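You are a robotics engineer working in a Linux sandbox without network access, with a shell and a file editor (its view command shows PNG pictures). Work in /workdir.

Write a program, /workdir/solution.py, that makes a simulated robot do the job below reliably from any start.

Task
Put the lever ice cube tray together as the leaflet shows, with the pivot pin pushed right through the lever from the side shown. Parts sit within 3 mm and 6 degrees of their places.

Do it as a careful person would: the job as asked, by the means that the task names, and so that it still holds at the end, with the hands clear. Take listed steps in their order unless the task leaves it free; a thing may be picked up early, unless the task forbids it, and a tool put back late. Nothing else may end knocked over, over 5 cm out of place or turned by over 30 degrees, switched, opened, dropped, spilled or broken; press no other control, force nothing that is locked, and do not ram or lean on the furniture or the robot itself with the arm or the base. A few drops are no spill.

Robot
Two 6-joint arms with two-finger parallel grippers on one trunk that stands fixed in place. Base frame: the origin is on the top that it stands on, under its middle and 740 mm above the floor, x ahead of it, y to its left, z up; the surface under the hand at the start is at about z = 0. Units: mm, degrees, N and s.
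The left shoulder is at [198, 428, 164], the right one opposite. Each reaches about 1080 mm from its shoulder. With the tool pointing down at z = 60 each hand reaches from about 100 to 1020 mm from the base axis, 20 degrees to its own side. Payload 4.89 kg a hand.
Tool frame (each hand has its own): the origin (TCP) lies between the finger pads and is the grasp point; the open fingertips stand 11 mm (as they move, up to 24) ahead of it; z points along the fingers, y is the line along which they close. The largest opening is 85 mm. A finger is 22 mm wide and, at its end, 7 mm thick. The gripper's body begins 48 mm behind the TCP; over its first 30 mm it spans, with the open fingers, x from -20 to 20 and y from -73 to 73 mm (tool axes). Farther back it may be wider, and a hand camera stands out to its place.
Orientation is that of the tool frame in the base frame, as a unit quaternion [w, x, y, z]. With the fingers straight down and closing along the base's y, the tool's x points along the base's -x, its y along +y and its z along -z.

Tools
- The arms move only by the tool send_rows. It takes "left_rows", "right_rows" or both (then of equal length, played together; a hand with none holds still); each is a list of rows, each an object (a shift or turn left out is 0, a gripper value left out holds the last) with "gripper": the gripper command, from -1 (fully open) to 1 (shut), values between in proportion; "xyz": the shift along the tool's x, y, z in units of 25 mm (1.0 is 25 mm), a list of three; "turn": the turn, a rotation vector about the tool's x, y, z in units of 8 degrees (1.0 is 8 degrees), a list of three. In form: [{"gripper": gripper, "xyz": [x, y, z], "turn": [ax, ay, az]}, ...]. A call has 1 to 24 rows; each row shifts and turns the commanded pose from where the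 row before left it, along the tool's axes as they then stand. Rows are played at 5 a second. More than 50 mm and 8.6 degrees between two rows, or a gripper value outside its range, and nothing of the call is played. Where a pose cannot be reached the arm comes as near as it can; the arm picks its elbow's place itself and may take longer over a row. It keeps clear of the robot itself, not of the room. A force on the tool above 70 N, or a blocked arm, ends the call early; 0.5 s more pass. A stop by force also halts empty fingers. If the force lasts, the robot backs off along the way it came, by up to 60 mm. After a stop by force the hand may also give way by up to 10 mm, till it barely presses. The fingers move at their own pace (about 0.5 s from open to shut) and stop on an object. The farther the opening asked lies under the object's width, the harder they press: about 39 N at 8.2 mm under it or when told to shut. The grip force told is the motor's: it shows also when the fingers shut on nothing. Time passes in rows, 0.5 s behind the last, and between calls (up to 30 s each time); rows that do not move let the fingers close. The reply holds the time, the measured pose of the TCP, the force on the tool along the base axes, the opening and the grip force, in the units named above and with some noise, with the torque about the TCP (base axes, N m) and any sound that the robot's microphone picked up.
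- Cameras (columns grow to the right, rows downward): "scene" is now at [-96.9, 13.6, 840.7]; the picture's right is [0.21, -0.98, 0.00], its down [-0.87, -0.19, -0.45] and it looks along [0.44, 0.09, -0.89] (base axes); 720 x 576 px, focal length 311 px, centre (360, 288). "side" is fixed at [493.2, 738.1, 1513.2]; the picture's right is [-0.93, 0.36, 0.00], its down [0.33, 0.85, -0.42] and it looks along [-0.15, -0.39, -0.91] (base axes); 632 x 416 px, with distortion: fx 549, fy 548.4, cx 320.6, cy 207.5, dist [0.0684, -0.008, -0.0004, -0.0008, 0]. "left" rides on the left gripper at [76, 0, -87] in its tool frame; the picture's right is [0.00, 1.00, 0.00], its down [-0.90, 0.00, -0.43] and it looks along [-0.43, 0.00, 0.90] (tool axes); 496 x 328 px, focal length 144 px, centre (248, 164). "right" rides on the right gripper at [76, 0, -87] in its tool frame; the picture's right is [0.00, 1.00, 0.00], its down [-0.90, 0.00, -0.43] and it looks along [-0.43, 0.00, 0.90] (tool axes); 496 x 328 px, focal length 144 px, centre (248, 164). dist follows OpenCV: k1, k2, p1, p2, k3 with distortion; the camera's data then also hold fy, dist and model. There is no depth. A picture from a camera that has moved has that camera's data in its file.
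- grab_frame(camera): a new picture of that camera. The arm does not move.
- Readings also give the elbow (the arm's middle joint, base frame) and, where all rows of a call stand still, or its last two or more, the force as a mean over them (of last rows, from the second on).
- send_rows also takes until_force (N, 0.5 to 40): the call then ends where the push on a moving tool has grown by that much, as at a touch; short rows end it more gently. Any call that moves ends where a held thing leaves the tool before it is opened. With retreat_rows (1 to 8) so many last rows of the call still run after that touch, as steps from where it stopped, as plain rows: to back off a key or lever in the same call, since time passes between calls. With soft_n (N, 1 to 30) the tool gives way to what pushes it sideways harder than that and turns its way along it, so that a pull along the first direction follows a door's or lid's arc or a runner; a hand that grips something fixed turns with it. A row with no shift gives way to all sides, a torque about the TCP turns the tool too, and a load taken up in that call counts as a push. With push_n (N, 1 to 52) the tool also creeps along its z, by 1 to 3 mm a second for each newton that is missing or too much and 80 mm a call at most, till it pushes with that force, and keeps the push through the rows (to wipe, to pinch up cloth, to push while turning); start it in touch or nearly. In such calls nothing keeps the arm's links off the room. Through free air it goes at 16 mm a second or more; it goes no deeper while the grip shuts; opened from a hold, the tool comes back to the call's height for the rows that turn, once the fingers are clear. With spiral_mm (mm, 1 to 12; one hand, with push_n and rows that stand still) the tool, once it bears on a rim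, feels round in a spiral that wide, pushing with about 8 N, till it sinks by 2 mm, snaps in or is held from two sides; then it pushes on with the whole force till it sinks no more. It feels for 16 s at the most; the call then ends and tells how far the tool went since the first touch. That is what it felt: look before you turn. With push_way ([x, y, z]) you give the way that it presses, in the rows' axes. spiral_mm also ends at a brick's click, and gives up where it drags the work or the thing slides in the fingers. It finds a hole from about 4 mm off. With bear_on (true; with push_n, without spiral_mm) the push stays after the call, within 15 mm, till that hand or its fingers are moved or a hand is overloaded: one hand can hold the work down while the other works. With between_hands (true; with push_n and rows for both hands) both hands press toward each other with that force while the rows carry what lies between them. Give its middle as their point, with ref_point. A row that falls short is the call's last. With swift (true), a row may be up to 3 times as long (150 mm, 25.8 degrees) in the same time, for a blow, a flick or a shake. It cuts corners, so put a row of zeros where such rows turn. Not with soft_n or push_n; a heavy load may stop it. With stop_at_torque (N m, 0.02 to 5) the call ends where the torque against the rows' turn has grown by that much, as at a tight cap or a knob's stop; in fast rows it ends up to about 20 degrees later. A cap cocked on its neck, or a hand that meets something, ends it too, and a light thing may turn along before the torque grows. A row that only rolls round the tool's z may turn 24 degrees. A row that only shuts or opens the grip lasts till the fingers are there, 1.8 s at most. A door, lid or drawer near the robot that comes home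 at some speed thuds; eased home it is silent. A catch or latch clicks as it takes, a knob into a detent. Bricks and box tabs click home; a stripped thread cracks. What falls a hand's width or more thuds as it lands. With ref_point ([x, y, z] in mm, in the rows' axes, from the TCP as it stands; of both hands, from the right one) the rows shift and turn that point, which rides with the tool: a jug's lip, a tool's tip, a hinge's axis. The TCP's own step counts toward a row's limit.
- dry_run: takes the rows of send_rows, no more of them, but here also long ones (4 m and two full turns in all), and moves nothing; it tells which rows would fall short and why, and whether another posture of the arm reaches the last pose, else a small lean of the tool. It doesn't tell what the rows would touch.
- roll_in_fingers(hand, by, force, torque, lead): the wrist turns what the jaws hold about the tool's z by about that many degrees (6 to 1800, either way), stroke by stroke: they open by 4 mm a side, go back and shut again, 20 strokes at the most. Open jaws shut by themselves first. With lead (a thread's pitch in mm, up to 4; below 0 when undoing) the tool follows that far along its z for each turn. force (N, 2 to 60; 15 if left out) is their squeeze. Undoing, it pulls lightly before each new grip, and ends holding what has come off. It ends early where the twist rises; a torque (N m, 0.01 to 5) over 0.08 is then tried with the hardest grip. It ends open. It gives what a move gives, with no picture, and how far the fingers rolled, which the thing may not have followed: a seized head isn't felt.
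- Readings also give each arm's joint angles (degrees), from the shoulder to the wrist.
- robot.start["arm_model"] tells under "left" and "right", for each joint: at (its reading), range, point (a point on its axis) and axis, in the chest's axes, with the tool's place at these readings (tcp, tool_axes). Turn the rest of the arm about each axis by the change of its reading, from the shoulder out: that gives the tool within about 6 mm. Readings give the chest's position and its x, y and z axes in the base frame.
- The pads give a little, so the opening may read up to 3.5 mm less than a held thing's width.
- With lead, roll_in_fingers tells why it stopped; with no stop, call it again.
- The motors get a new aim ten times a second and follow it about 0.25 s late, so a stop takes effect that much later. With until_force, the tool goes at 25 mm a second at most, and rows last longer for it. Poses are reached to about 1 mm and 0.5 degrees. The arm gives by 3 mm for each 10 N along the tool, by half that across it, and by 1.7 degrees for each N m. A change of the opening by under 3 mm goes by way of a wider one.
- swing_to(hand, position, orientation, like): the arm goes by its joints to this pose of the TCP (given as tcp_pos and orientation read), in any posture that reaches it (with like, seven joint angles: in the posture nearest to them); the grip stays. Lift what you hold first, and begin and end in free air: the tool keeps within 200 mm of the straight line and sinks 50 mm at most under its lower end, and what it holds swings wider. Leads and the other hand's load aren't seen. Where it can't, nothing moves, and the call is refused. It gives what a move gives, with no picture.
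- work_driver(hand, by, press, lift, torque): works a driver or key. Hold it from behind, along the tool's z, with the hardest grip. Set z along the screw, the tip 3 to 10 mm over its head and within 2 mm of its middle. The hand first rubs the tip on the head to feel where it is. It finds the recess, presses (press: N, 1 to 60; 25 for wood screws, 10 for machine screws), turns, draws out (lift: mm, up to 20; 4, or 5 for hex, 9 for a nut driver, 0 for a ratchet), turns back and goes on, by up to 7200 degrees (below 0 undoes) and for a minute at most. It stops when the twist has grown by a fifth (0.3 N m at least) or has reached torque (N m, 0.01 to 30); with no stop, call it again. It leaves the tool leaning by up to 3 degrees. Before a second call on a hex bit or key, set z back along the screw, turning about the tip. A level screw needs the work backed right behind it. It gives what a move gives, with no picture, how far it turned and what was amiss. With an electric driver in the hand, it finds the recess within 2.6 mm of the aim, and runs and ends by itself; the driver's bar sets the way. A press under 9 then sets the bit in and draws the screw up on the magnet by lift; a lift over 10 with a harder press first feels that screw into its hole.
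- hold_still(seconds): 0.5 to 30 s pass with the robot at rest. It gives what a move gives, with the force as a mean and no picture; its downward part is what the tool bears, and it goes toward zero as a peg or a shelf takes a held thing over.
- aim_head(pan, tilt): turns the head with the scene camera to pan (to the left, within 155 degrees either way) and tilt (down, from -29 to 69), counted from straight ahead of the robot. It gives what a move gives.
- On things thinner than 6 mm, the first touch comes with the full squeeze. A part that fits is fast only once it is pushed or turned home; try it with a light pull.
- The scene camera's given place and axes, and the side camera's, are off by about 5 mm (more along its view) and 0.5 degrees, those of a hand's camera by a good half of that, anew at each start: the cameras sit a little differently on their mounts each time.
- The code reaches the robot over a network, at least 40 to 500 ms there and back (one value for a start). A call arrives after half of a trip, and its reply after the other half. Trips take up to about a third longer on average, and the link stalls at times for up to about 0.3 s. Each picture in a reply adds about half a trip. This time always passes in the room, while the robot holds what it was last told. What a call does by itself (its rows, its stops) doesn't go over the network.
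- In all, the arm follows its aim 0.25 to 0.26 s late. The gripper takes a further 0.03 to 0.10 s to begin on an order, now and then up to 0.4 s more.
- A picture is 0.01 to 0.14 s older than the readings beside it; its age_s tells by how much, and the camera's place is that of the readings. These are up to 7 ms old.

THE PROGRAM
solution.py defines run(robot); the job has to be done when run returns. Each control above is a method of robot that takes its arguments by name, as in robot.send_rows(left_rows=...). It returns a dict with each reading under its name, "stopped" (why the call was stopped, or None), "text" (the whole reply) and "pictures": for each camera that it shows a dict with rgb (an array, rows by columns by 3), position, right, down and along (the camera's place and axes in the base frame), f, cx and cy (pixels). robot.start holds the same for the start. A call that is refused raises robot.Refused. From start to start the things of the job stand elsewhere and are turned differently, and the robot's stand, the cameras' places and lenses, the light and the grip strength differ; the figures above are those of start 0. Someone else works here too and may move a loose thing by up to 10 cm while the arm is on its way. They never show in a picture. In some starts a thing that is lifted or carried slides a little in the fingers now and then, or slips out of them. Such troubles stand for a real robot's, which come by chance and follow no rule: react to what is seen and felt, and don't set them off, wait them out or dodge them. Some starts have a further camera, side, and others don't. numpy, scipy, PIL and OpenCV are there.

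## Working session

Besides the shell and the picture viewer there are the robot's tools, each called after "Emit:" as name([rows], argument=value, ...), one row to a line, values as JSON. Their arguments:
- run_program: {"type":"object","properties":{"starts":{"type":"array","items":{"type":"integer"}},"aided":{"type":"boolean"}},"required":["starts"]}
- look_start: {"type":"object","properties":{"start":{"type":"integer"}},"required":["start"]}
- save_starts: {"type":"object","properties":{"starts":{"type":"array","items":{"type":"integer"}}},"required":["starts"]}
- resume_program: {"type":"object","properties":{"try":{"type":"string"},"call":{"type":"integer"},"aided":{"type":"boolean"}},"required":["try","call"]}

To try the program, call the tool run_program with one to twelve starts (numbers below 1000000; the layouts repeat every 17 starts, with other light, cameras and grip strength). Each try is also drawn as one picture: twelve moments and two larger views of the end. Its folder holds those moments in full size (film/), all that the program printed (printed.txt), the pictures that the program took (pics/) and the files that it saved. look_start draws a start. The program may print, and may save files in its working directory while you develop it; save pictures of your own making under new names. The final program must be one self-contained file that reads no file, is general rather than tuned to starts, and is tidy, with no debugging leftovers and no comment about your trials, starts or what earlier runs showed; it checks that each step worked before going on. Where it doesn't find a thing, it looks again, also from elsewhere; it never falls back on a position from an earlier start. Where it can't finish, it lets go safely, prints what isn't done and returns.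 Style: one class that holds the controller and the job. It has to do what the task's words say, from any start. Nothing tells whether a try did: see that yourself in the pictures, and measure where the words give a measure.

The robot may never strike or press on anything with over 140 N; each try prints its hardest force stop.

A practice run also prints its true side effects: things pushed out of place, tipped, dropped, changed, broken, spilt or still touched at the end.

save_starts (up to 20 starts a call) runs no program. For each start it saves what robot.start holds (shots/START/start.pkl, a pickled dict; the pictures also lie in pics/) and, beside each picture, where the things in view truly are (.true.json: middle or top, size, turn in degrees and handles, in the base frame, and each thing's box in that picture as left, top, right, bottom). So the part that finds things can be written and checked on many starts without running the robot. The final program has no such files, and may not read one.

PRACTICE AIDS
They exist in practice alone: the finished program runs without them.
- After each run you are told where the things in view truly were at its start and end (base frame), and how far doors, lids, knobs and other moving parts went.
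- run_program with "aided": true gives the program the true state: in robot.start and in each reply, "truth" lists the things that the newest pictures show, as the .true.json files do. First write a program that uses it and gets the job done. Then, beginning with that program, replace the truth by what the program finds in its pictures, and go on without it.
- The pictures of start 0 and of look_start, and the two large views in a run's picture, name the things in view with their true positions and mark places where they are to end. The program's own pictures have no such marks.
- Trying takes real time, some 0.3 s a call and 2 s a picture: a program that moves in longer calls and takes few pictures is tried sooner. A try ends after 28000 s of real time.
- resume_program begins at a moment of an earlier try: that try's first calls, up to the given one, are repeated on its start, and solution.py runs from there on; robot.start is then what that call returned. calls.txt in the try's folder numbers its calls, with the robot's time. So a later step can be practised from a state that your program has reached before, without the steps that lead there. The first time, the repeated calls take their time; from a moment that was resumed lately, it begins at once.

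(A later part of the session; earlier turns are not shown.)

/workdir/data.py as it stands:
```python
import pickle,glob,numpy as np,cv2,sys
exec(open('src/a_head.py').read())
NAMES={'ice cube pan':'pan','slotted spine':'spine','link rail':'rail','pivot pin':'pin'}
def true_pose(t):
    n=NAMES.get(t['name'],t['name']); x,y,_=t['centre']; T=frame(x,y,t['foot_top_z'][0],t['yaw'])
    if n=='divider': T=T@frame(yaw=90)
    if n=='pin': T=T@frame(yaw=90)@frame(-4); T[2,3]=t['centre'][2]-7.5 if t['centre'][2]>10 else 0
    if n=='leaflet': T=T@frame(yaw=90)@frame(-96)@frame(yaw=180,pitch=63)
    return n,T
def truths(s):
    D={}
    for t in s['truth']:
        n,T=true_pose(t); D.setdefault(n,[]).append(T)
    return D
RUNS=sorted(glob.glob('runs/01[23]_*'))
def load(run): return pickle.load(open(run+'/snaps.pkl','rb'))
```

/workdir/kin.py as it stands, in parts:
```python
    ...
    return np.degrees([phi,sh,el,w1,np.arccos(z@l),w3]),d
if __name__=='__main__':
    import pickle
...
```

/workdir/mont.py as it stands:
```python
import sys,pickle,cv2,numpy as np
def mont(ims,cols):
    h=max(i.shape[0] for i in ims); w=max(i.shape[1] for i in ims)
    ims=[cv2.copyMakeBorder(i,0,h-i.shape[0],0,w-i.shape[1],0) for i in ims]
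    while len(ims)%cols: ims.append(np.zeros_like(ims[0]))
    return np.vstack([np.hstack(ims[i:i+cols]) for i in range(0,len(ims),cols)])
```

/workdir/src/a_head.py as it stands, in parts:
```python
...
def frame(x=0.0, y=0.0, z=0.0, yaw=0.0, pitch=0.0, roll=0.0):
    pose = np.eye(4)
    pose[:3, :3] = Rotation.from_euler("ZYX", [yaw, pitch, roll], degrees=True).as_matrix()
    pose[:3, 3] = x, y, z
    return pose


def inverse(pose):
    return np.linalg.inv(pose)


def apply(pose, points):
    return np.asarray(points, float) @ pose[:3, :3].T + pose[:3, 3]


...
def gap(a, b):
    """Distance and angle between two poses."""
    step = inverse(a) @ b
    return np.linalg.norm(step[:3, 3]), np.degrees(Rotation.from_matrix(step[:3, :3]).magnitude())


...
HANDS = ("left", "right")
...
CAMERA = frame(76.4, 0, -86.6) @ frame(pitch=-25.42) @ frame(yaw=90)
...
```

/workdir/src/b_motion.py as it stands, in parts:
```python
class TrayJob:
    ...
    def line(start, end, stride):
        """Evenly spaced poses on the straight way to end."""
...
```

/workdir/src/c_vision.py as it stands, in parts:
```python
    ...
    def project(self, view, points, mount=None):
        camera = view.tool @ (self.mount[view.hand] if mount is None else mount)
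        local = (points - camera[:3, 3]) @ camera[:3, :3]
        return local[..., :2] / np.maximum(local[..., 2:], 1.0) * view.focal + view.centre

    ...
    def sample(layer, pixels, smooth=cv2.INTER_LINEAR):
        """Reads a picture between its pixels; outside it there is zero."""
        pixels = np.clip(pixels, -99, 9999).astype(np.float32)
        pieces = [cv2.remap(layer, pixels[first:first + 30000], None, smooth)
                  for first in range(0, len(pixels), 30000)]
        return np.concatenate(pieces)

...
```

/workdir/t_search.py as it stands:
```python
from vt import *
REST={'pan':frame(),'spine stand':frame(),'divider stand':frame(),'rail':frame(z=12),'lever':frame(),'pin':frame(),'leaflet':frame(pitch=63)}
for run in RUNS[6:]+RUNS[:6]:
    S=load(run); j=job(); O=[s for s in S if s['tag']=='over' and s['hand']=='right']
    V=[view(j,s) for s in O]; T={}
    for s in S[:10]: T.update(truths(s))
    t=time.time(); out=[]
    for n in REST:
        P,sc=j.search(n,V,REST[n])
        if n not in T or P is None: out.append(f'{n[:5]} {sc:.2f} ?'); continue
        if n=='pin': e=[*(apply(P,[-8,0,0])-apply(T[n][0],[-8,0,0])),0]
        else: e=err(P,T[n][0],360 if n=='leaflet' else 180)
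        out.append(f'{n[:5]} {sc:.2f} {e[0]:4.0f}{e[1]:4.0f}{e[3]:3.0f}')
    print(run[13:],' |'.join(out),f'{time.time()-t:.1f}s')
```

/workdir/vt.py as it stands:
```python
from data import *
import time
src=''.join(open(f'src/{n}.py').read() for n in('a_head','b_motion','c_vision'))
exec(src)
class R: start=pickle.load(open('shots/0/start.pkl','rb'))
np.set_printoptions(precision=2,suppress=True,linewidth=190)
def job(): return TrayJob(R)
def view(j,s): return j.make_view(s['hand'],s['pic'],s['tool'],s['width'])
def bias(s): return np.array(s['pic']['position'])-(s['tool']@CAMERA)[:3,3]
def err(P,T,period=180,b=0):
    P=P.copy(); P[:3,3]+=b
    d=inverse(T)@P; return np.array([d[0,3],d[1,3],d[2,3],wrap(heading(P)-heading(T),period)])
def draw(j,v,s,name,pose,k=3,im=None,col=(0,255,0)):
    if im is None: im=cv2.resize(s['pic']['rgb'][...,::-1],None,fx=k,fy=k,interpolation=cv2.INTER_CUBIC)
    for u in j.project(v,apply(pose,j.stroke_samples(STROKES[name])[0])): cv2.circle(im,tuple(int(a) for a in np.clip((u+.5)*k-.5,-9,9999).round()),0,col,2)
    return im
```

View /workdir/v/a.png

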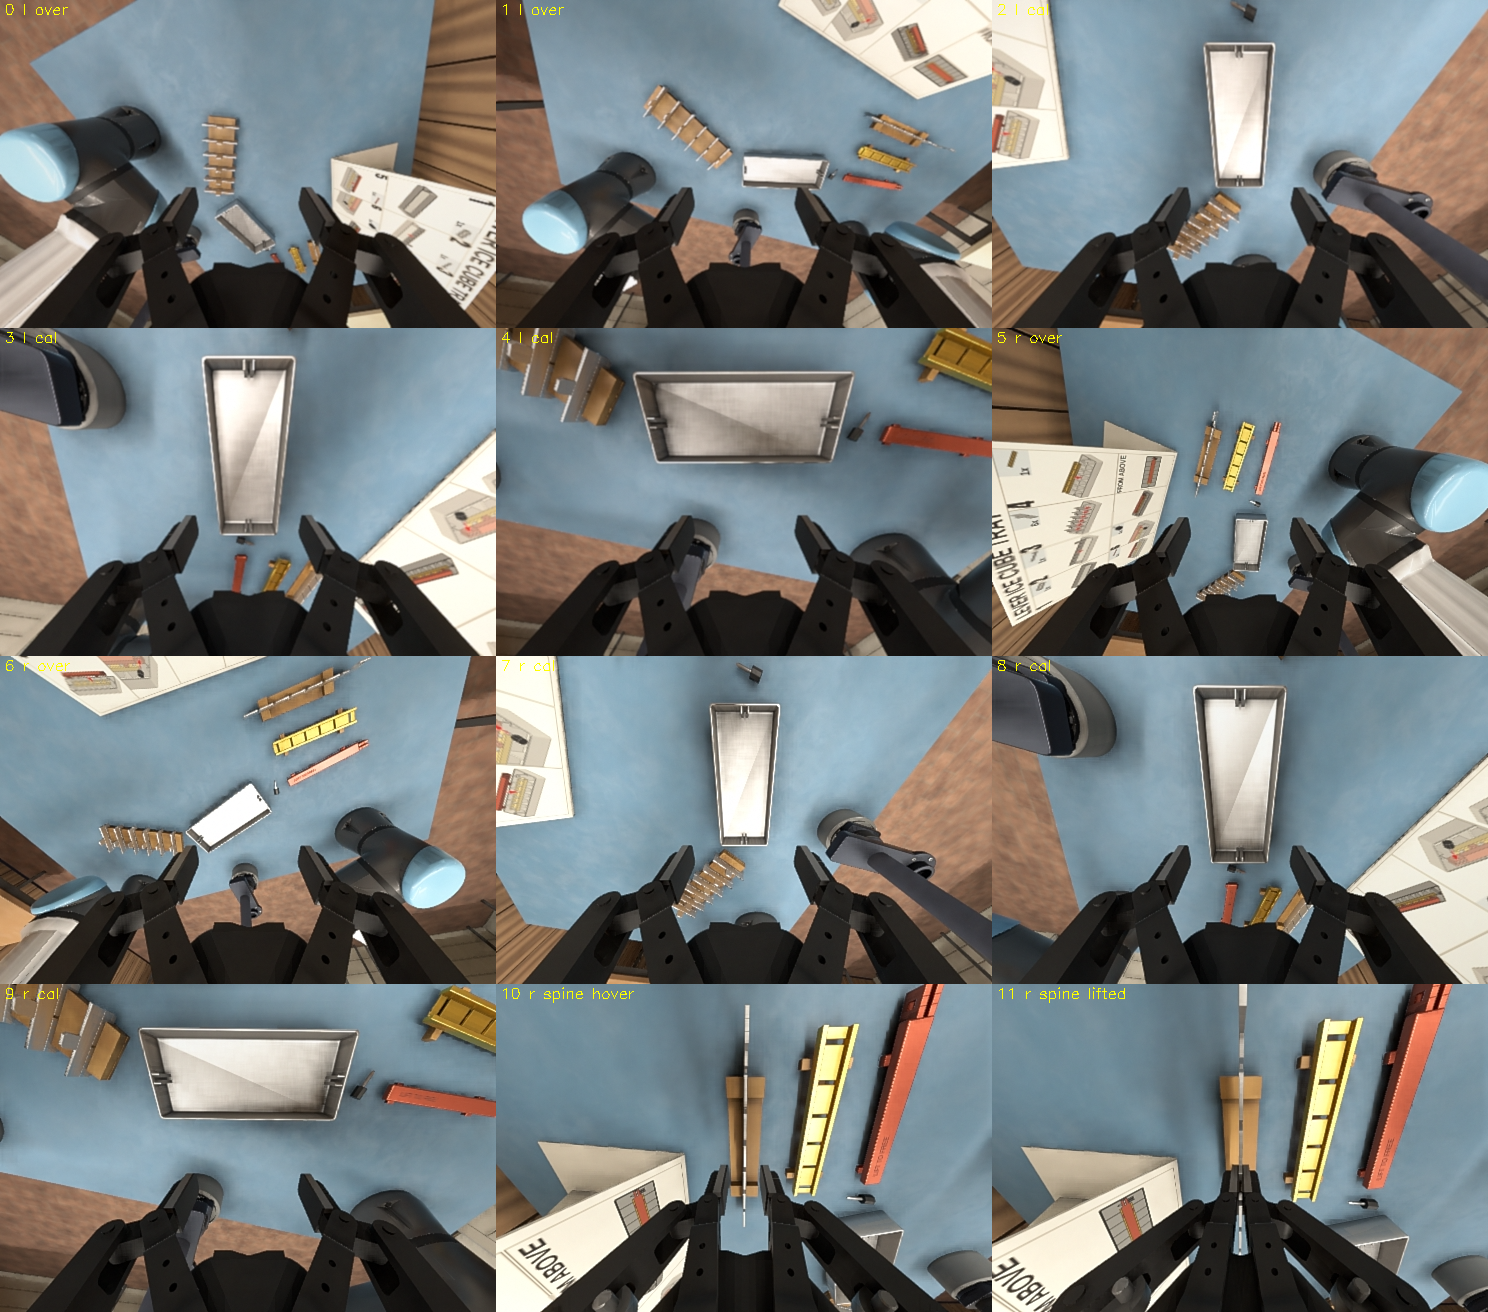

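```bash
cd /workdir && sed -i "s/ and s\['hand'\]=='right'\]/]/" t_search.py && python t_search.py
cat > t_cal.py <<'E'
from vt import *
M={}
for run in RUNS:
    S=load(run); j=job(); out=[]
    for h in HANDS:
        C=[s for s in S if s['tag']=='cal' and s['hand']==h]; V=[view(j,s) for s in C]
        if not C: continue
        T=truths(C[0])['pan'][0]
        P0=T@frame(3,-3,0,2)
        t=time.time()
        P,sh,db=j.fit('pan',P0,V,freedom=(6,6,0,0,0,4),reach=7,calibrate=True)
        m=inverse(CAMERA)@j.mount[h]
        M[run,h]=j.mount[h]
        out.append(f"{h[0]}{len(C)} sh{sh:.2f} e{err(P,T)[[0,1,3]]} b{bias(C[0])} m{m[:3,3]}{Rotation.from_matrix(m[:3,:3]).as_rotvec(degrees=True)}")
    print(run[13:],' | '.join(out),f'{time.time()-t:.1f}')
pickle.dump(M,open('mounts.pkl','wb'))
E
python t_cal.py
```

```text
t18 pan 0.89   -0  -1  0 |spine 0.87    1   1  0 |divid 0.62    2   1  1 |rail 0.62    2   1 -0 |lever 0.66    0  -1 -1 |pin 0.78    1  -0  0 |leafl 0.48    1  59  1 2.0s
t20 pan 0.80    0   4 -1 |spine 0.84    5  -1 -1 |divid 0.57   12   3  1 |rail 0.67    2   2  1 |lever 0.66    3   1 -1 |pin 0.77    2  -3  0 |leafl 0.64   -1   5 -0 1.9s
t21 pan 0.95   -1  -4 -1 |spine 0.81    3   0  0 |divid 0.63    3   5  1 |rail 0.71    0   1 -1 |lever 0.52    0   3 -1 |pin 0.66    1  -0  0 |leafl 0.64    0  -2  0 2.0s
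t23 pan 0.86   -1  -2  0 |spine 0.80    2   1  0 |divid 0.60   -6   1 -1 |rail 0.51   -1   2 -1 |lever 0.54  -31  -0  1 |pin 0.60    1   2  0 |leafl 0.63   -0   1  0 2.1s
t24 pan 0.86    1  -5 -0 |spine 0.70    1  -1 -0 |divid 0.61    4   5  1 |rail 0.53   -2   1  1 |lever 0.60    2  -6  1 |pin 0.59    0  -3  0 |leafl 0.60    0  -4  0 2.2s
t26 pan 0.89    1  -2 -1 |spine 0.82    0  -1 -0 |divid 0.67   -3   4 -0 |rail 0.60    2   0  0 |lever 0.61    1   1 -1 |pin 0.66    3  -1  0 |leafl 0.60   -1  -2 -1 2.1s
t27 pan 0.78    5   2  1 |spine 0.72    1  -1  0 |divid 0.60   -5   2  1 |rail 0.49   -2  -4  1 |lever 0.53    0  -3  1 |pin 0.63  157-531  0 |leafl 0.59   -1   7  1 2.2s
t29 pan 0.68   -1   5 -0 |spine 0.74    4   1 -0 |divid 0.52   -4   5  0 |rail 0.51    1   2 -3 |lever 0.39   35  -2  3 |pin 0.59    2  -1  0 |leafl 0.57   -0   1  1 2.5s
t30 pan 0.90    1  -1  0 |spine 0.79   -2  -1 -0 |divid 0.60   14   3  0 |rail 0.65   -2  -2  0 |lever 0.67    5   1  1 |pin 0.69    1   1  0 |leafl 0.62    0   1  1 2.2s
t31 pan 0.85    4   2 -0 |spine 0.71    4  -2 -0 |divid 0.63   -5   2 -1 |rail 0.51    2  -1 -1 |lever 0.47   30  -0 -2 |pin 0.62  114-616  0 |leafl 0.52   -2   4  0 2.3s
t32 pan 0.82    2  -0  0 |spine 0.77   -7   2 -1 |divid 0.63    2   6  0 |rail 0.53   -5   3 -0 |lever 0.58    7  -1  2 |pin 0.63    2  -1  0 |leafl 0.67    1   4 -0 2.3s
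t33 pan 0.87    3   1  0 |spine 0.85   -3  -1  1 |divid 0.63    3  -3  0 |rail 0.74   -2  -1  0 |lever 0.68   -2   2 -0 |pin 0.59   -1  -1  0 |leafl 0.65    2   3 -1 2.1s
t17 pan 0.93    2  -2  1 |spine 0.80    0   2  1 |divid 0.68   -6   2 -0 |rail 0.55    0   3 -0 |lever 0.56  -23  -2 -1 |pin 0.70    3  -0  0 |leafl 0.63    1   7  1 2.1s
t18 pan 0.91   -1  -1  0 |spine 0.87    1   1  0 |divid 0.64    2   1  1 |rail 0.62    2   1 -0 |lever 0.66   -2  -1 -1 |pin 0.76    1  -1  0 |leafl 0.46    8  28 26 2.1s
t19 pan 0.84   -0  -4  1 |spine 0.83   -2  -1  1 |divid 0.57    7   0 -0 |rail 0.60   -3   2  0 |lever 0.53   -3   6  3 |pin 0.68   -0  -1  0 |leafl 0.61    1  -4 -2 2.0s
t21 pan 0.95   -1  -3 -1 |spine 0.83    2   0  0 |divid 0.63    2   4 -0 |rail 0.70    0   1 -1 |lever 0.53    0   3 -1 |pin 0.69    1  -0  0 |leafl 0.64    0  -2  0 2.1s
t22 pan 0.84   -2  -1  0 |spine 0.71   -4  -4  1 |divid 0.60   -1   4 -1 |rail 0.64   -3  -0 -1 |lever 0.62    3   0  1 |pin 0.56   -2  -2  0 |leafl 0.62   -0  -4  0 2.0s
t25 pan 0.83   -1  -0  0 |spine 0.81   -1  -1  0 |divid 0.64   -2  -1  1 |rail 0.59    0   1 -0 |lever 0.63   -0   1  0 |pin 0.63    1   3  0 |leafl 0.61    1  -6 -1 1.8s
t17 l3 sh0.91 e[-0.13  0.06  0.32] b[-0.34  0.85  0.08] m[ 1.29  2.68 -1.09][ 0.01 -0.21 -0.2 ] | r3 sh0.91 e[-0.34  0.24  0.48] b[ 1.18  0.01 -0.4 ] m[-1.14  2.16  1.16][-0.07  0.21 -0.02] 0.0
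t18 l3 sh0.90 e[-0.23 -0.63  0.51] b[ 0.38 -0.8  -0.46] m[ 0.59 -2.1  -1.61][-0.02  0.07  0.04] | r3 sh0.90 e[ 0.15 -0.58  0.66] b[-1.06  0.25 -0.14] m[ 0.83  1.87 -1.63][-0.04  0.04 -0.15] 0.0
t19 l3 sh0.87 e[-0.14 -0.68  0.22] b[ 0.02 -0.13 -0.  ] m[-0.73 -0.63  0.21][-0.06  0.1   0.05] | r3 sh0.85 e[-0.09 -0.71  0.33] b[-0.3   0.41 -0.77] m[-0.08  2.18 -9.76][-0.09  0.22  0.01] 0.0
t21 l3 sh0.88 e[ 0.01 -0.11 -0.46] b[ 0.39  0.65 -0.44] m[-0.37  1.15 -1.61][-0.09 -0.16  0.33] | r3 sh0.91 e[ 0.05 -0.19 -0.29] b[ 0.1  -1.21  0.05] m[-0.69 -1.89 -2.12][-0.42  0.08 -0.12] 0.0
t22 l3 sh0.88 e[-0.03 -0.18 -0.65] b[-0.47  0.42 -0.15] m[1.51 3.37 2.53][-0.06 -0.1   0.12] | r3 sh0.87 e[-0.68 -0.31 -0.52] b[ 1.02  0.46 -0.21] m[-1.15  0.5  -4.44][ 0.35 -0.25  0.07] 0.0
t25 l3 sh0.92 e[ 0.3  -0.63 -0.08] b[ 0.69 -0.23  0.12] m[ 1.08  1.16 -1.64][-0.02  0.14  0.12] | r3 sh0.89 e[ 0.56 -0.94 -0.17] b[-0.79 -0.6   0.1 ] m[-0.37 -0.86 -1.25][ 0.05  0.   -0.22] 0.0
t18 l3 sh0.91 e[-0.3  -0.42  0.65] b[-0.06 -0.77 -0.43] m[ 0.46 -2.25 -1.83][-0.09  0.16 -0.07] | r3 sh0.92 e[-0.04 -0.56  0.55] b[-0.84  0.23 -0.06] m[ 1.42  2.01 -1.84][-0.09 -0.04 -0.15] 0.0
t20 l3 sh0.88 e[ 0.15  0.48 -0.03] b[ 0.48 -0.06 -0.23] m[0.21 1.73 2.85][0.16 0.18 0.11] | r3 sh0.91 e[0.07 0.56 0.19] b[-0.76 -1.17  0.23] m[-0.42  3.65 -0.74][-0.19 -0.09 -0.26] 0.0
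t21 l3 sh0.85 e[ 0.14 -0.24 -0.17] b[ 0.48  0.4  -0.45] m[ 0.25  1.67 -1.18][ 0.1  -0.23 -0.05] | r3 sh0.90 e[ 0.38 -0.31 -0.13] b[ 0.05 -1.36  0.17] m[ 0.16 -1.76 -2.12][-0.36 -0.07 -0.37] 0.0
t23 l3 sh0.84 e[ 0.62 -0.07 -0.31] b[ 0.83 -0.24 -0.11] m[2.08 1.64 0.62][ 0.12 -0.12  0.18] | r3 sh0.89 e[ 0.5   0.1  -0.55] b[-0.93 -0.73  0.35] m[0.43 0.31 1.42][ 0.1  -0.19  0.58] 0.0
t24 l3 sh0.90 e[ 0.46 -0.45 -0.51] b[-0.21 -0.37 -0.05] m[-2.92  0.22 -2.52][ 0.3   0.1  -0.17] | r3 sh0.91 e[ 0.48 -0.29 -0.4 ] b[-0.04  0.75  0.1 ] m[-2.38  1.56 -8.41][-0.05  0.16  0.01] 0.0
t26 l3 sh0.90 e[-0.49  0.49  0.06] b[ 0.39  1.18 -0.19] m[-0.37  1.86  1.73][-0.17 -0.14 -0.49] | r3 sh0.90 e[-0.47  0.62 -0.16] b[ 1.24 -0.68  0.15] m[-1.77  0.84 -2.01][ 0.18 -0.   -0.09] 0.0
t27 l3 sh0.91 e[-0.34  0.2   0.6 ] b[ 0.15  0.4  -0.09] m[-0.43  1.06  5.87][ 0.23 -0.12 -0.03] | r3 sh0.90 e[-0.31  0.2   0.29] b[ 0.72 -0.5   0.14] m[-0.08 -2.7   3.15][ 0.22 -0.31  0.23] 0.0
t29 l3 sh0.90 e[-0.11 -0.42 -0.3 ] b[ 0.4  -0.44 -0.54] m[-0.26  2.28 -0.75][-0.02  0.03 -0.24] | r3 sh0.86 e[-0.02 -0.31 -0.28] b[-0.86 -0.47 -0.01] m[ 0.05  1.99 -3.14][-0.33  0.07  0.02] 0.0
t30 l3 sh0.91 e[0.38 0.52 0.18] b[ 0.12 -0.51 -0.25] m[-0.3   3.92  3.37][ 0.23 -0.02 -0.  ] | r3 sh0.93 e[ 0.25  0.75 -0.06] b[0.   0.69 0.03] m[-1.11  0.27 -3.72][0.18 0.2  0.15] 0.0
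t31 l3 sh0.93 e[ 0.18  0.19 -0.14] b[-0.2   0.44 -0.18] m[1.27 2.03 1.42][-0.05  0.07 -0.27] | r3 sh0.90 e[ 0.36 -0.1  -0.46] b[0.68 0.09 0.17] m[-2.81  1.28 -4.14][ 0.03 -0.3  -0.52] 0.0
t32 l3 sh0.90 e[ 0.16 -0.08 -0.18] b[-0.78 -0.09 -0.03] m[-1.7   1.68 -6.57][ 0.06 -0.22 -0.02] | r3 sh0.90 e[ 0.11 -0.01  0.21] b[ 0.49  0.91 -0.03] m[3.45 0.67 0.28][ 0.15  0.39 -0.37] 0.0
t33 l3 sh0.91 e[0.48 0.07 0.12] b[ 0.3   0.02 -0.28] m[ 1.98 -0.83 -2.59][ 0.31 -0.05  0.09] | r3 sh0.91 e[ 0.46 -0.13  0.09] b[-1.12 -0.56 -0.4 ] m[ 0.52 -0.51 -5.8 ][ 0.04 -0.24  0.46] 0.0
```

```bash
cd /workdir && cat > t_fit.py <<'E'
from vt import *
M=pickle.load(open('mounts.pkl','rb'))
rng=np.random.default_rng(0)
what=sys.argv[1]; tag=sys.argv[2]; E=[]
for run in RUNS:
    S=load(run); j=job(); out=[]
    for h in HANDS: j.mount[h]=M[run,h]
    C=[s for s in S if s['tag']=='cal']
    pan0=j.fit('pan',truths(C[0])['pan'][0],[view(j,s) for s in C])[0]
    for s in S:
        if s['tag']!=tag: continue
        TT=truths(s)
        if what not in TT: out.append('?'); continue
        T=min(TT[what],key=lambda T:np.linalg.norm((T-s['tool'])[:2,3]))
        if what=='pan' and gap(T,pan0)[0]<1.2 and gap(T,pan0)[1]<.8: T=pan0
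        P0=T@frame(*rng.normal(0,2,2),0,rng.normal(0,1))
        P,sh,db=j.fit(what,P0,[view(j,s)],reach=float(sys.argv[3]) if len(sys.argv)>3 else 5)
        e=err(P,T)[[0,1,3]]; E.append(e)
        out.append(f'{sh:.2f} {e[0]:4.1f} {e[1]:4.1f} {e[2]:4.1f}')
    print(run[13:],' | '.join(out),db[[0,1,5]])
E=np.array(E); print('median',np.median(E,0),'mad',1.48*np.median(np.abs(E-np.median(E,0)),0),'max',np.abs(E).max(0))
E
python t_fit.py pan 'spine over'; python t_fit.py pan 'divider over';  python t_fit.py pan 'rail over'|tail -1; python t_fit.py pan 'lever over'|tail -1;python t_fit.py pan 'pin over' | tail -8
```

```text
t17 0.91  0.0  0.1 -0.0 [0.1  0.17 0.13]
t18 0.90  0.1 -0.2  0.0 [0.11 0.18 0.14]
t19 0.92 -0.1  0.3  0.1 [0.12 0.19 0.15]
t21 0.92 -0.1 -0.1  0.0 [0.11 0.17 0.13]
t22 0.82 -8.2  0.2  0.1 [0.13 0.2  0.16]
t25 0.94 -0.3  0.6 -0.1 [0.11 0.17 0.13]
t18 0.92  0.4 -0.1  0.0 [0.11 0.17 0.13]
t20 0.90  0.2 -0.0  0.1 [0.11 0.18 0.14]
t21 0.89 -0.6  0.2 -0.0 [0.11 0.17 0.13]
t23 0.90 -0.1  0.4 -0.2 [0.1  0.17 0.13]
t24 0.92 -0.2  0.2  0.0 [0.12 0.19 0.14]
t26 0.89  0.2  0.2 -0.2 [0.11 0.17 0.13]
t27 0.89  0.2 -0.6 -0.2 [0.1  0.16 0.12]
t29 0.92  0.1  0.0 -0.0 [0.11 0.18 0.14]
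t30 0.92  0.3 -0.7 -0.1 [0.11 0.17 0.13]
t31 0.91 -0.4  0.4 -0.0 [0.11 0.17 0.13]
t32 0.85  1.7  0.2  0.2 [0.11 0.17 0.13]
t33 0.88 -0.1 -0.2 -0.1 [0.11 0.18 0.14]
median [-0.02  0.17 -0.02] mad [0.31 0.27 0.08] max [8.16 0.7  0.23]
t17 0.71  0.1 -0.6 -0.3 | 0.68 -0.0  0.3 -0.0 | 0.75  0.0  0.5 -0.1 | 0.87  0.1  0.1 -0.1 | 0.89  0.4 -0.2 -0.0 | 0.86  0.5 -0.2  0.0 [0.15 0.11 0.09]
t18 0.65  0.3  0.9 -0.4 [0.16 0.13 0.1 ]
t19 0.84  0.3  1.3 -0.1 | 0.85  0.1  1.4 -0.2 | 0.85 -0.4  1.1 -0.1 | 0.80 -0.4  0.3 -0.2 | 0.76 -0.7  0.3 -0.1 | 0.74 -0.5  0.7  0.2 [0.16 0.11 0.09]
t21 0.43 -1.0  0.6 -0.2 | 0.66 -0.5  0.6 -0.1 | 0.80 -0.1  0.5  0.1 | 0.89  0.5 -0.1  0.0 | 0.80  0.6 -0.7 -0.6 | 0.77  1.2 -0.3 -0.8 [0.16 0.12 0.09]
t22 0.88 -0.3  0.5 -0.3 | 0.87 -0.5  0.6 -0.2 | 0.84 -0.7  0.3 -0.1 | 0.74 -1.0  0.1 -0.2 | 0.82 -0.7  0.7 -0.6 | 0.81 -0.7  0.5  0.1 [0.14 0.1  0.08]
t25 0.86 -0.3  0.2  0.4 | 0.89 -0.4  0.3  0.5 | 0.87  0.0  0.1  0.4 | 0.85  0.1 -0.1  0.1 | 0.85 -0.7  0.4 -0.1 | 0.86 -0.8 -0.1 -0.2 [0.15 0.11 0.09]
t18 0.54  0.7 -2.8  0.2 | 0.57  0.6  0.1 -0.1 | 0.77  0.2 -0.4 -0.4 | 0.83  0.0 -1.3  0.1 | 0.84 -0.0 -0.6  0.6 | 0.90 -0.5 -0.8  0.4 [0.14 0.12 0.1 ]
t20 0.75 -0.2  0.5 -0.4 | 0.77  0.0  0.3 -0.5 | 0.83  0.3 -0.2 -0.5 | 0.83  0.5 -0.3 -0.4 | 0.82  0.2 -0.0  0.1 | 0.88 -0.2 -0.2  0.1 [0.14 0.11 0.09]
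t21 0.83 -0.1 -0.0  0.2 | 0.80 -0.2  0.2 -0.1 | 0.80  0.0  0.4 -0.0 | 0.84  0.2 -0.2  0.1 | 0.84  0.2  0.3 -0.0 | 0.87  0.3  0.2  0.0 [0.15 0.12 0.09]
t23 0.56 -0.2 -0.2  0.1 | 0.77 -0.0 -0.3  0.1 | 0.78  0.3 -0.4  0.1 | 0.75  0.3 -0.2  0.2 [0.16 0.16 0.11]
t24 0.70  0.5  0.3  0.4 | 0.75 -0.1  0.3  0.4 | 0.84 -0.1  0.2  0.0 | 0.76 -0.1  0.5  0.2 | 0.87 -0.2 -0.7 -0.1 | 0.86 -0.4  0.5  0.5 [0.15 0.13 0.11]
t26 0.73 -0.3 -0.3  0.3 | 0.78 -0.1 -0.6  0.1 | 0.81 -0.1 -0.5 -0.0 | 0.82  0.1 -0.7  0.1 | 0.73  0.0 -0.6 -0.0 | 0.90  0.5 -0.1 -0.2 [0.14 0.11 0.09]
t27 0.61 -0.7 -0.1  0.0 | 0.70 -0.3  0.3  0.2 | 0.66  0.2 -0.2 -0.0 | 0.70 -0.5  0.4 -0.1 | 0.76  0.3  0.3  0.3 | 0.63  0.8  0.9 -0.4 [0.15 0.13 0.1 ]
t29 0.75 -0.1 -0.1  0.1 | 0.79 -0.3 -0.1  0.2 | 0.70 -1.1  0.6 -0.0 | 0.84 -0.3 -0.4 -0.3 | 0.69 -0.3  0.2 -0.1 | 0.85 -0.6  0.3 -0.2 [0.15 0.13 0.1 ]
t30 0.83 -0.7 -0.4  0.1 | 0.77 -0.6  0.2 -0.0 | 0.69  0.0  0.3  0.1 | 0.90 -0.1  0.4  0.2 | 0.92  0.0  0.4  0.3 | 0.82  0.5  0.7  0.2 [0.16 0.14 0.12]
t31 0.82  0.2  2.2  0.3 | 0.79 -0.0 -0.1  0.5 | 0.67 -0.2  1.4 -0.3 | 0.79  0.3  2.0 -0.0 | 0.85  0.3  0.3  0.2 | 0.90 -0.9 -0.2  0.5 [0.15 0.13 0.1 ]
t32  [0.15 0.13 0.1 ]
t33 0.73  0.9  0.4 -0.2 | 0.77  1.2  0.4 -0.2 | 0.80  1.5  0.1 -0.3 | 0.80  0.1 -0.0 -0.2 | 0.77  0.0  0.2  0.1 | 0.84  0.5  0.2  0.0 [0.15 0.12 0.1 ]
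median [-0.03  0.18 -0.  ] mad [0.47 0.48 0.24] max [1.49 2.77 0.81]
median [-0.09 -0.18  0.02] mad [0.34 0.46 0.21] max [9.19 0.92 0.61]
median [-0.41  0.39 -0.02] mad [1.19 0.46 0.42] max [5.97 0.91 0.54]
t26 0.74 -0.5 -0.4 -0.3 [0.22 0.16 0.13]
t27 0.86  0.7  0.2 -0.7 [0.19 0.15 0.12]
t29  [0.19 0.15 0.12]
t30  [0.19 0.15 0.12]
t31  [0.19 0.15 0.12]
t32  [0.19 0.15 0.12]
t33 0.84  1.0 -1.1 -0.2 [0.22 0.16 0.13]
median [-0.33 -0.13 -0.05] mad [1.55 0.64 0.35] max [2.09 1.2  0.92]
```

```bash
cd /workdir && sleep 1; for p in spine rail lever pin; do echo $p; python t_fit.py $p "$p hover" 7; done; python t_fit.py divider 'divider hover'
```

```text
spine
t17 0.81 -0.5 -0.3  0.2 [0.21 0.15 0.12]
t18 0.84  1.2 -0.2 -0.1 [0.2  0.16 0.13]
t19 0.67 -0.1  0.1  0.7 [0.28 0.18 0.14]
t21 0.69 -5.0 -0.2 -0.1 [0.19 0.16 0.12]
t22 0.69 -1.1  0.5  0.0 [0.29 0.17 0.12]
t25 0.73  1.5  1.2  0.5 [0.22 0.17 0.13]
t18 0.83  1.9  0.2 -0.1 [0.19 0.16 0.13]
t20 0.76  1.4  0.5 -0.5 [0.21 0.16 0.13]
t21 0.79 -0.9 -0.6  0.0 [0.21 0.15 0.11]
t23 0.83  1.6 -0.1 -0.3 [0.19 0.16 0.13]
t24 0.75 -0.5 -0.4  0.3 [0.25 0.17 0.13]
t26 0.68 -1.0  0.0 -0.5 [0.28 0.16 0.12]
t27 0.76  1.3  1.0  0.3 [0.2  0.16 0.13]
t29 0.76 -0.3 -0.2 -0.1 [0.21 0.16 0.13]
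t30 0.67 -0.6  1.2 -0.1 [0.2  0.16 0.12]
t31 0.80  1.6  0.5 -0.0 [0.21 0.17 0.13]
t32 0.74 -1.0  0.4  0.0 [0.2  0.15 0.11]
t33 0.80  0.6  0.4 -0.4 [0.2  0.17 0.14]
median [-0.22  0.16 -0.05] mad [1.2  0.5  0.23] max [4.95 1.22 0.71]
rail
t17 0.83 -0.3 -0.5 -0.2 [0.15 0.11 0.11]
t18  [0.15 0.11 0.11]
t19 0.84  0.4 -0.2  0.4 [0.16 0.12 0.12]
t21 0.86  0.1  0.3 -0.3 [0.15 0.11 0.12]
t22 0.80  0.4 -0.7 -0.4 [0.16 0.12 0.12]
t25 0.85  0.7 -0.6 -0.0 [0.15 0.11 0.11]
t18 0.88 -0.1 -0.1  0.0 [0.15 0.11 0.12]
t20 0.79  0.4  0.0  0.5 [0.15 0.11 0.11]
t21 0.85  0.1 -0.0 -0.2 [0.15 0.11 0.11]
t23  [0.15 0.11 0.11]
t24 0.90  0.3 -0.2  0.5 [0.17 0.13 0.13]
t26 0.89  0.1 -0.5  0.1 [0.15 0.11 0.11]
t27 0.86  0.3 -0.8  0.3 [0.15 0.11 0.11]
t29 0.84  0.8 -0.1  0.1 [0.17 0.12 0.12]
t30 0.86 -0.1  0.3 -0.1 [0.15 0.11 0.12]
t31 0.92  0.6 -0.7 -0.2 [0.17 0.12 0.12]
t32  [0.17 0.12 0.12]
t33 0.50 -0.2  2.3  1.6 [0.2  0.14 0.14]
median [ 0.29 -0.16  0.03] mad [0.34 0.53 0.38] max [0.78 2.32 1.56]
lever
t17 0.79 -0.1 -0.2  0.0 [0.33 0.15 0.14]
t18  [0.33 0.15 0.14]
t19 0.48  1.0  0.3  0.1 [0.62 0.12 0.12]
t21 0.66  0.3  1.0 -0.3 [0.22 0.11 0.1 ]
t22 0.49  0.4 -0.1  0.1 [0.3  0.12 0.1 ]
t25 0.47 -8.3  1.0 -0.3 [0.56 0.13 0.13]
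t18 0.65  1.4 -0.3 -0.5 [0.2  0.1  0.08]
t20 0.42  1.1 -0.8  0.1 [0.33 0.13 0.11]
t21 0.65  0.4  0.5 -0.2 [0.23 0.11 0.09]
t23  [0.23 0.11 0.09]
t24 0.47  1.3 -0.2 -0.3 [0.28 0.12 0.11]
t26 0.57 -0.1  0.3 -0.5 [0.59 0.11 0.11]
t27 0.63  0.2  0.6 -0.8 [0.22 0.11 0.09]
t29 0.67 -0.2  0.3 -0.2 [1.13 0.09 0.1 ]
t30 0.62  1.2 -0.1  0.0 | 0.52  1.2 -1.4 -0.1 | 0.56  1.1 -1.4  0.0 [0.38 0.11 0.11]
t31 0.46  0.1  0.6 -0.1 [0.27 0.12 0.1 ]
t32  [0.27 0.12 0.1 ]
t33 0.65 -1.1 -0.0  0.0 [0.38 0.14 0.11]
median [ 0.36 -0.02 -0.07] mad [0.95 0.51 0.19] max [8.29 1.43 0.81]
pin
t17 0.62  1.1  0.2  1.2 [0.39 0.32 1.48]
t18  [0.39 0.32 1.48]
t19 0.67  1.1  0.1  1.0 [0.42 0.32 1.44]
t21 0.62  0.7  0.1  0.3 [0.38 0.33 1.49]
t22 0.65  0.5 -0.5  1.5 [0.39 0.32 1.44]
t25 0.63  0.1  0.6 -1.0 [0.39 0.31 1.42]
t18 0.78  1.2  0.3 -0.0 [0.38 0.3  1.37]
t20 0.66  1.0  0.2 -0.0 [0.4  0.32 1.48]
t21 0.61  0.5  0.5  1.5 [0.39 0.32 1.47]
t23  [0.39 0.32 1.47]
t24 0.55  0.8 -0.7  0.2 [0.43 0.34 1.52]
t26 0.66  1.0  0.1 -0.4 [0.41 0.31 1.4 ]
t27 0.69  0.5  1.0  1.0 [0.38 0.31 1.41]
t29  [0.38 0.31 1.41]
t30  [0.38 0.31 1.41]
t31  [0.38 0.31 1.41]
t32  [0.38 0.31 1.41]
t33 0.67  0.6 -0.5  1.3 [0.41 0.32 1.44]
median [0.76 0.16 0.66] mad [0.43 0.37 0.95] max [1.16 1.01 1.47]
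t17 0.89 -0.1  1.1  0.0 | 0.64  0.5 -0.8  3.0 | 0.93  0.3  1.4 -0.2 | 0.90  0.2  0.2  0.4 | 0.90 -0.8  0.5  0.4 | 0.89  0.2  0.6  0.4 [0.39 0.18 0.38]
t18 0.94  0.4 -0.4  0.3 | 0.94  0.3 -0.6  0.3 [0.41 0.19 0.4 ]
t19 0.88 -0.2 -0.2 -0.1 | 0.84  0.0  0.2 -0.1 | 0.91  0.3  0.1  0.2 | 0.72 -0.4 -0.0  0.6 | 0.71 -0.8 -0.0  0.5 | 0.91 -0.1 -0.3  0.1 [0.38 0.18 0.38]
t21 0.86 -0.4 -0.3 -0.6 | 0.86  0.4 -0.6 -0.4 | 0.84  0.0 -0.4 -0.4 | 0.82  0.1 -0.0 -0.4 | 0.73  0.0 -1.3 -0.0 | 0.72  0.7 -1.5 -0.9 [0.38 0.21 0.39]
t22 0.87 -0.0  0.3 -0.6 | 0.91 -0.8  0.7 -0.6 | 0.90 -0.7  0.9 -0.2 | 0.85 -0.6  0.1 -0.4 | 0.73  0.0 -0.3 -0.2 | 0.88 -0.4  0.5 -0.6 [0.38 0.18 0.37]
t25 0.59  0.3  1.6 -1.7 | 0.80 -0.4 -1.1 -0.3 | 0.70  0.5 -2.2  2.8 | 0.76 -0.3 -0.7  0.2 | 0.79 -0.2 -0.4  0.7 | 0.72  0.0 -0.7  0.3 [0.38 0.21 0.39]
t18 0.76  0.8  1.3 -2.3 | 0.89  0.2  0.1  0.6 | 0.90 -0.2 -0.2  0.5 | 0.95  0.3 -0.5  0.2 | 0.95  0.1  0.2  0.4 | 0.93 -0.2 -0.1  0.6 | 0.57  1.9 -1.0  2.8 [0.55 0.21 0.4 ]
t20 0.87  0.4  0.1 -0.0 | 0.90  0.3 -0.7 -0.2 | 0.88  0.1 -0.0 -0.2 | 0.88 -0.3 -0.4 -0.1 | 0.87 -0.1 -0.5 -0.2 | 0.83 -0.0 -0.3  0.2 [0.4  0.18 0.38]
t21 0.82  0.8 -0.1 -0.2 | 0.80  0.5  1.0 -0.2 | 0.74  0.4  0.2 -0.4 | 0.95  0.2 -0.5 -0.1 | 0.94 -0.4  0.2 -0.1 | 0.91 -0.3 -0.3 -0.2 [0.39 0.18 0.38]
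t23 0.83 -0.2 -0.5 -0.2 | 0.81 -0.3 -0.3 -0.7 | 0.84  0.1 -0.7 -0.5 | 0.74 -0.4 -0.1 -0.5 | 0.91  0.1  0.1 -0.5 [0.47 0.21 0.43]
t24 0.92 -0.3 -0.0  0.2 | 0.91 -0.2  0.3  0.3 | 0.93  0.5 -0.3  0.2 | 0.67 -0.3 -2.2  3.0 | 0.93 -0.1 -0.2  0.9 | 0.84 -0.3  0.3 -0.2 [0.41 0.19 0.4 ]
t26 0.90  0.4 -0.2 -0.4 | 0.89 -0.0  0.2  0.0 | 0.83  0.1 -0.0 -0.1 | 0.81 -0.2  0.7 -0.0 | 0.90 -0.3  0.2  0.2 | 0.85 -0.4  0.9 -0.1 [0.39 0.18 0.38]
t27 0.90  0.3  0.0 -0.2 | 0.80  1.0  0.2 -0.3 | 0.74  5.1  0.3  0.2 | 0.88  0.7  0.0  0.1 | 0.93  0.3 -0.2 -0.1 | 0.91 -0.3  0.6 -0.1 [0.38 0.18 0.37]
t29 0.83 -0.5  1.1 -0.4 | 0.83 -0.1  0.7 -0.2 | 0.84 -0.2  0.1 -0.5 | 0.89 -0.1 -0.1 -0.2 | 0.83 -0.1  0.8 -0.6 | 0.91  0.0 -0.1 -0.3 | 0.94 -0.5 -0.3 -0.2 | 0.90 -0.6  0.0 -0.5 [0.41 0.19 0.4 ]
t30 0.64  0.1  1.7 -2.1 | 0.84 -0.4  0.2  0.2 | 0.85  0.0 -0.1  0.3 | 0.92 -0.3  0.2  0.4 | 0.95  0.8 -0.4  0.7 | 0.95  0.7 -0.5  0.7 [0.42 0.2  0.41]
t31 0.89  0.1  0.0 -0.7 | 0.91  0.7 -0.4 -0.6 | 0.89  0.4  0.4 -0.6 | 0.92  0.0 -0.7 -0.5 | 0.97 -1.4 -0.3 -0.1 | 0.95  0.1 -0.5 -0.1 [0.4  0.19 0.4 ]
t32  [0.4  0.19 0.4 ]
t33 0.95  0.6 -0.7  0.3 | 0.88  0.8 -1.3  0.6 | 0.91  0.3 -0.4  0.4 | 0.90 -0.1 -0.9  0.2 | 0.88  0.1 -0.7  0.2 | 0.89  1.0 -1.5  0.1 [0.41 0.19 0.4 ]
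median [ 0.02 -0.09 -0.11] mad [0.45 0.46 0.47] max [5.13 2.19 3.05]
```

```bash
cd /workdir && cat > ov.py <<'E'
from vt import *
from mont import mont
M=pickle.load(open('mounts.pkl','rb'))
what,tag=sys.argv[1:3]; k=int(sys.argv[3]); box=[int(a) for a in sys.argv[4].split(',')]
ims=[]
for a in sys.argv[5:]:
    r,n=(a+':0').split(':')[:2]; run=[x for x in RUNS if x.endswith(r)][-1]
    S=load(run); j=job()
    for h in HANDS: j.mount[h]=M[run,h]
    s=[s for s in S if s['tag']==tag][int(n)]
    T=min(truths(s)[what],key=lambda T:np.linalg.norm((T-s['tool'])[:2,3]))
    v=view(j,s)
    im0=cv2.resize(s['pic']['rgb'][...,::-1],None,fx=k,fy=k,interpolation=cv2.INTER_CUBIC)
    im=draw(j,v,s,what,T,k)
    c=lambda im: im[box[2]*k:box[3]*k,box[0]*k:box[1]*k]
    ims+=[c(im0),c(im)]
cv2.imwrite('v/a.png',mont(ims,len(ims)))
E
python ov.py spine 'spine hover' 4 222,274,0,260 t18 t19 t25 t30
```

```text
(no output)
```

View /workdir/v/a.png

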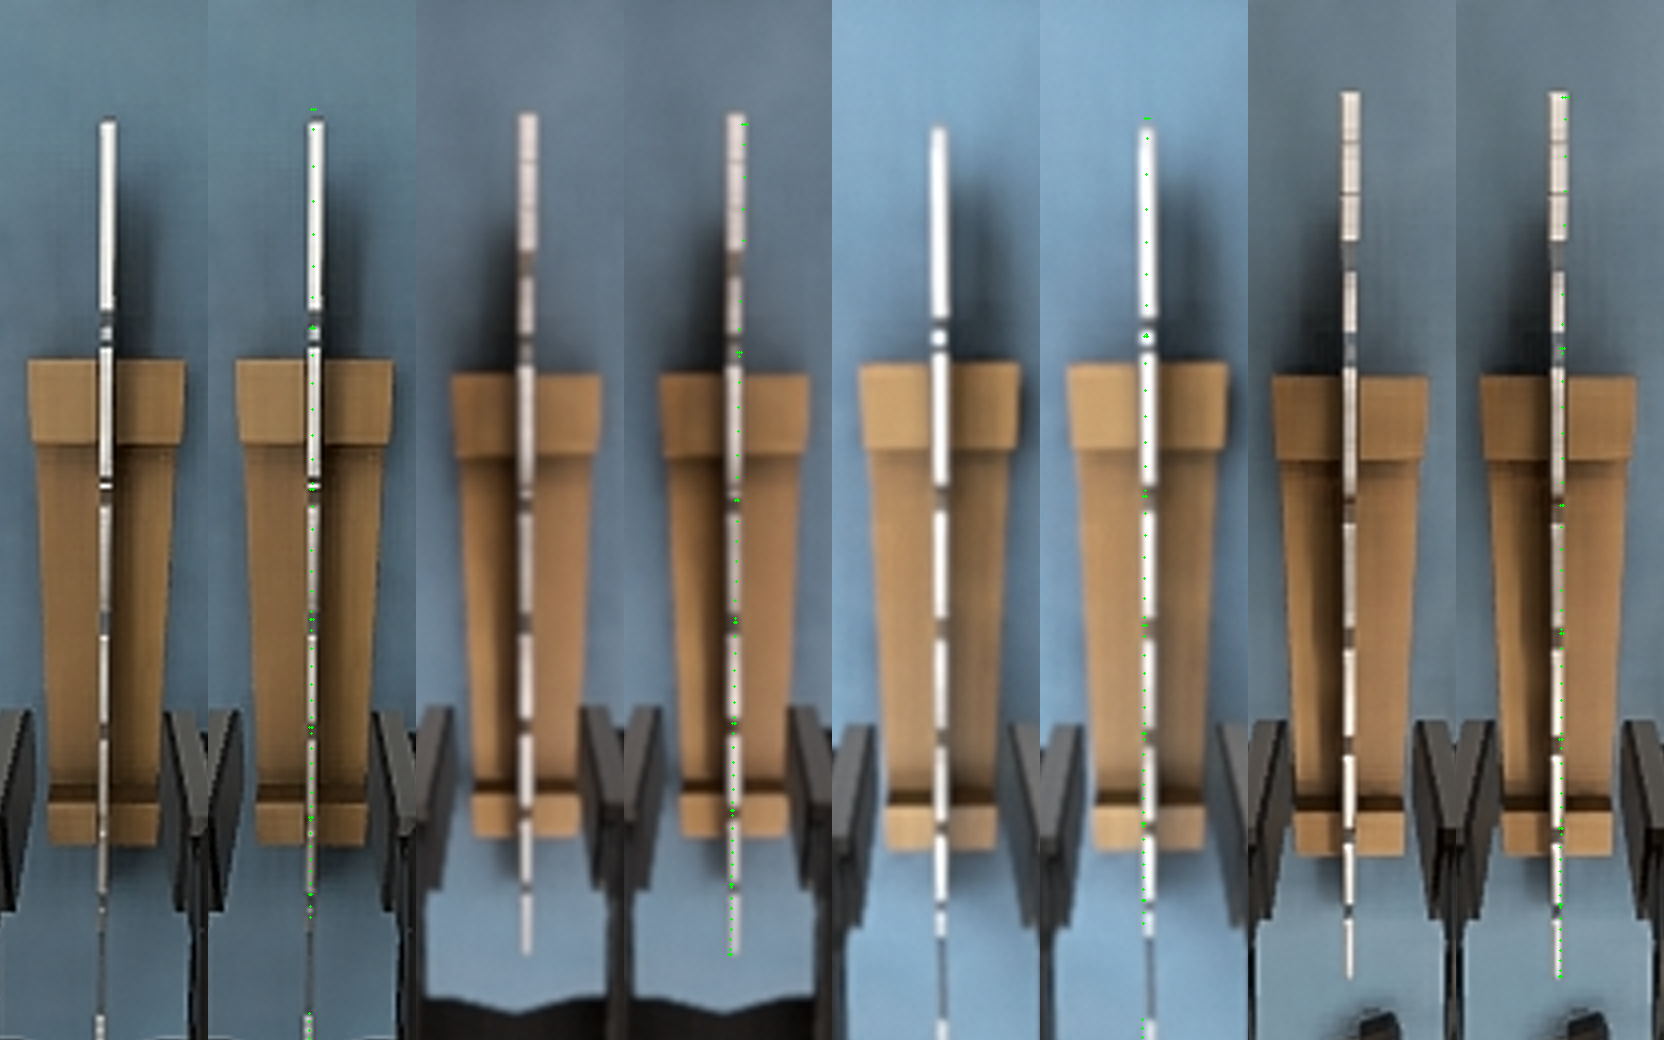

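```bash
cd /workdir && cat > t_prof.py <<'E'
# mean colour profile along a line of the part (true pose), over runs
from vt import *
M=pickle.load(open('mounts.pkl','rb'))
import os
def cases(what,tag):
    for run in RUNS:
        S=load(run); j=job()
        for h in HANDS: j.mount[h]=M[run,h]
        for s in S:
            if s['tag']!=tag or what not in truths(s): continue
            T=min(truths(s)[what],key=lambda T:np.linalg.norm((T-s['tool'])[:2,3]))
            yield run,j,s,view(j,s),T
def ortho(what,tag,z,xr,yr,k,refit=(0,1,0,0,0,1)):
    out={}
    for run,j,s,v,T in cases(what,tag):
        T=j.fit(what,T,[v],freedom=refit,reach=2.5)[0]
        side=int(np.sign((inverse(T)@s['tool']@CAMERA)[0,3]))
        X,Y=np.meshgrid(np.arange(xr[0],xr[1],1/k),np.arange(yr[0],yr[1],1/k))
        P=np.stack([X,Y,X*0+z],-1); u=j.project(v,apply(T,P))
        im=j.sample(v.image,u,cv2.INTER_CUBIC)
        out.setdefault(side,[]).append(im)
    ims=[]
    for side,L in sorted(out.items()):
        im=np.clip(np.median(L,0)*[118,146,162],0,255).astype(np.uint8)[...,::-1].copy()
        for x in range(int(np.ceil(xr[0]/10))*10,int(xr[1]),10):
            c=int((x-xr[0])*k); cv2.line(im,(c,0),(c,8),(0,255,255)); cv2.putText(im,str(x),(c-8,20),0,.35,(0,255,255))
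        for y in range(int(np.ceil(yr[0]/5))*5,int(yr[1]),5):
            c=int((y-yr[0])*k); cv2.line(im,(0,c),(8,c),(0,255,255))
        cv2.putText(im,f'{tag} z{z} cam{side} n{len(L)}',(12,im.shape[0]-5),0,.4,(255,255,255)); ims.append(im)
    return ims
if __name__=='__main__':
    ims=ortho('spine','spine hover',32,(-135,135),(-7,7),6)+ortho('spine','spine hover',62,(-135,135),(-7,7),6)+ortho('spine','spine done',32,(-135,135),(-7,7),6)+ortho('lever','lever hover',17,(-135,135),(-20,20),6)
    cv2.imwrite('v/a.png',np.vstack(ims))
E
python t_prof.py
```

```text
(no output)
```

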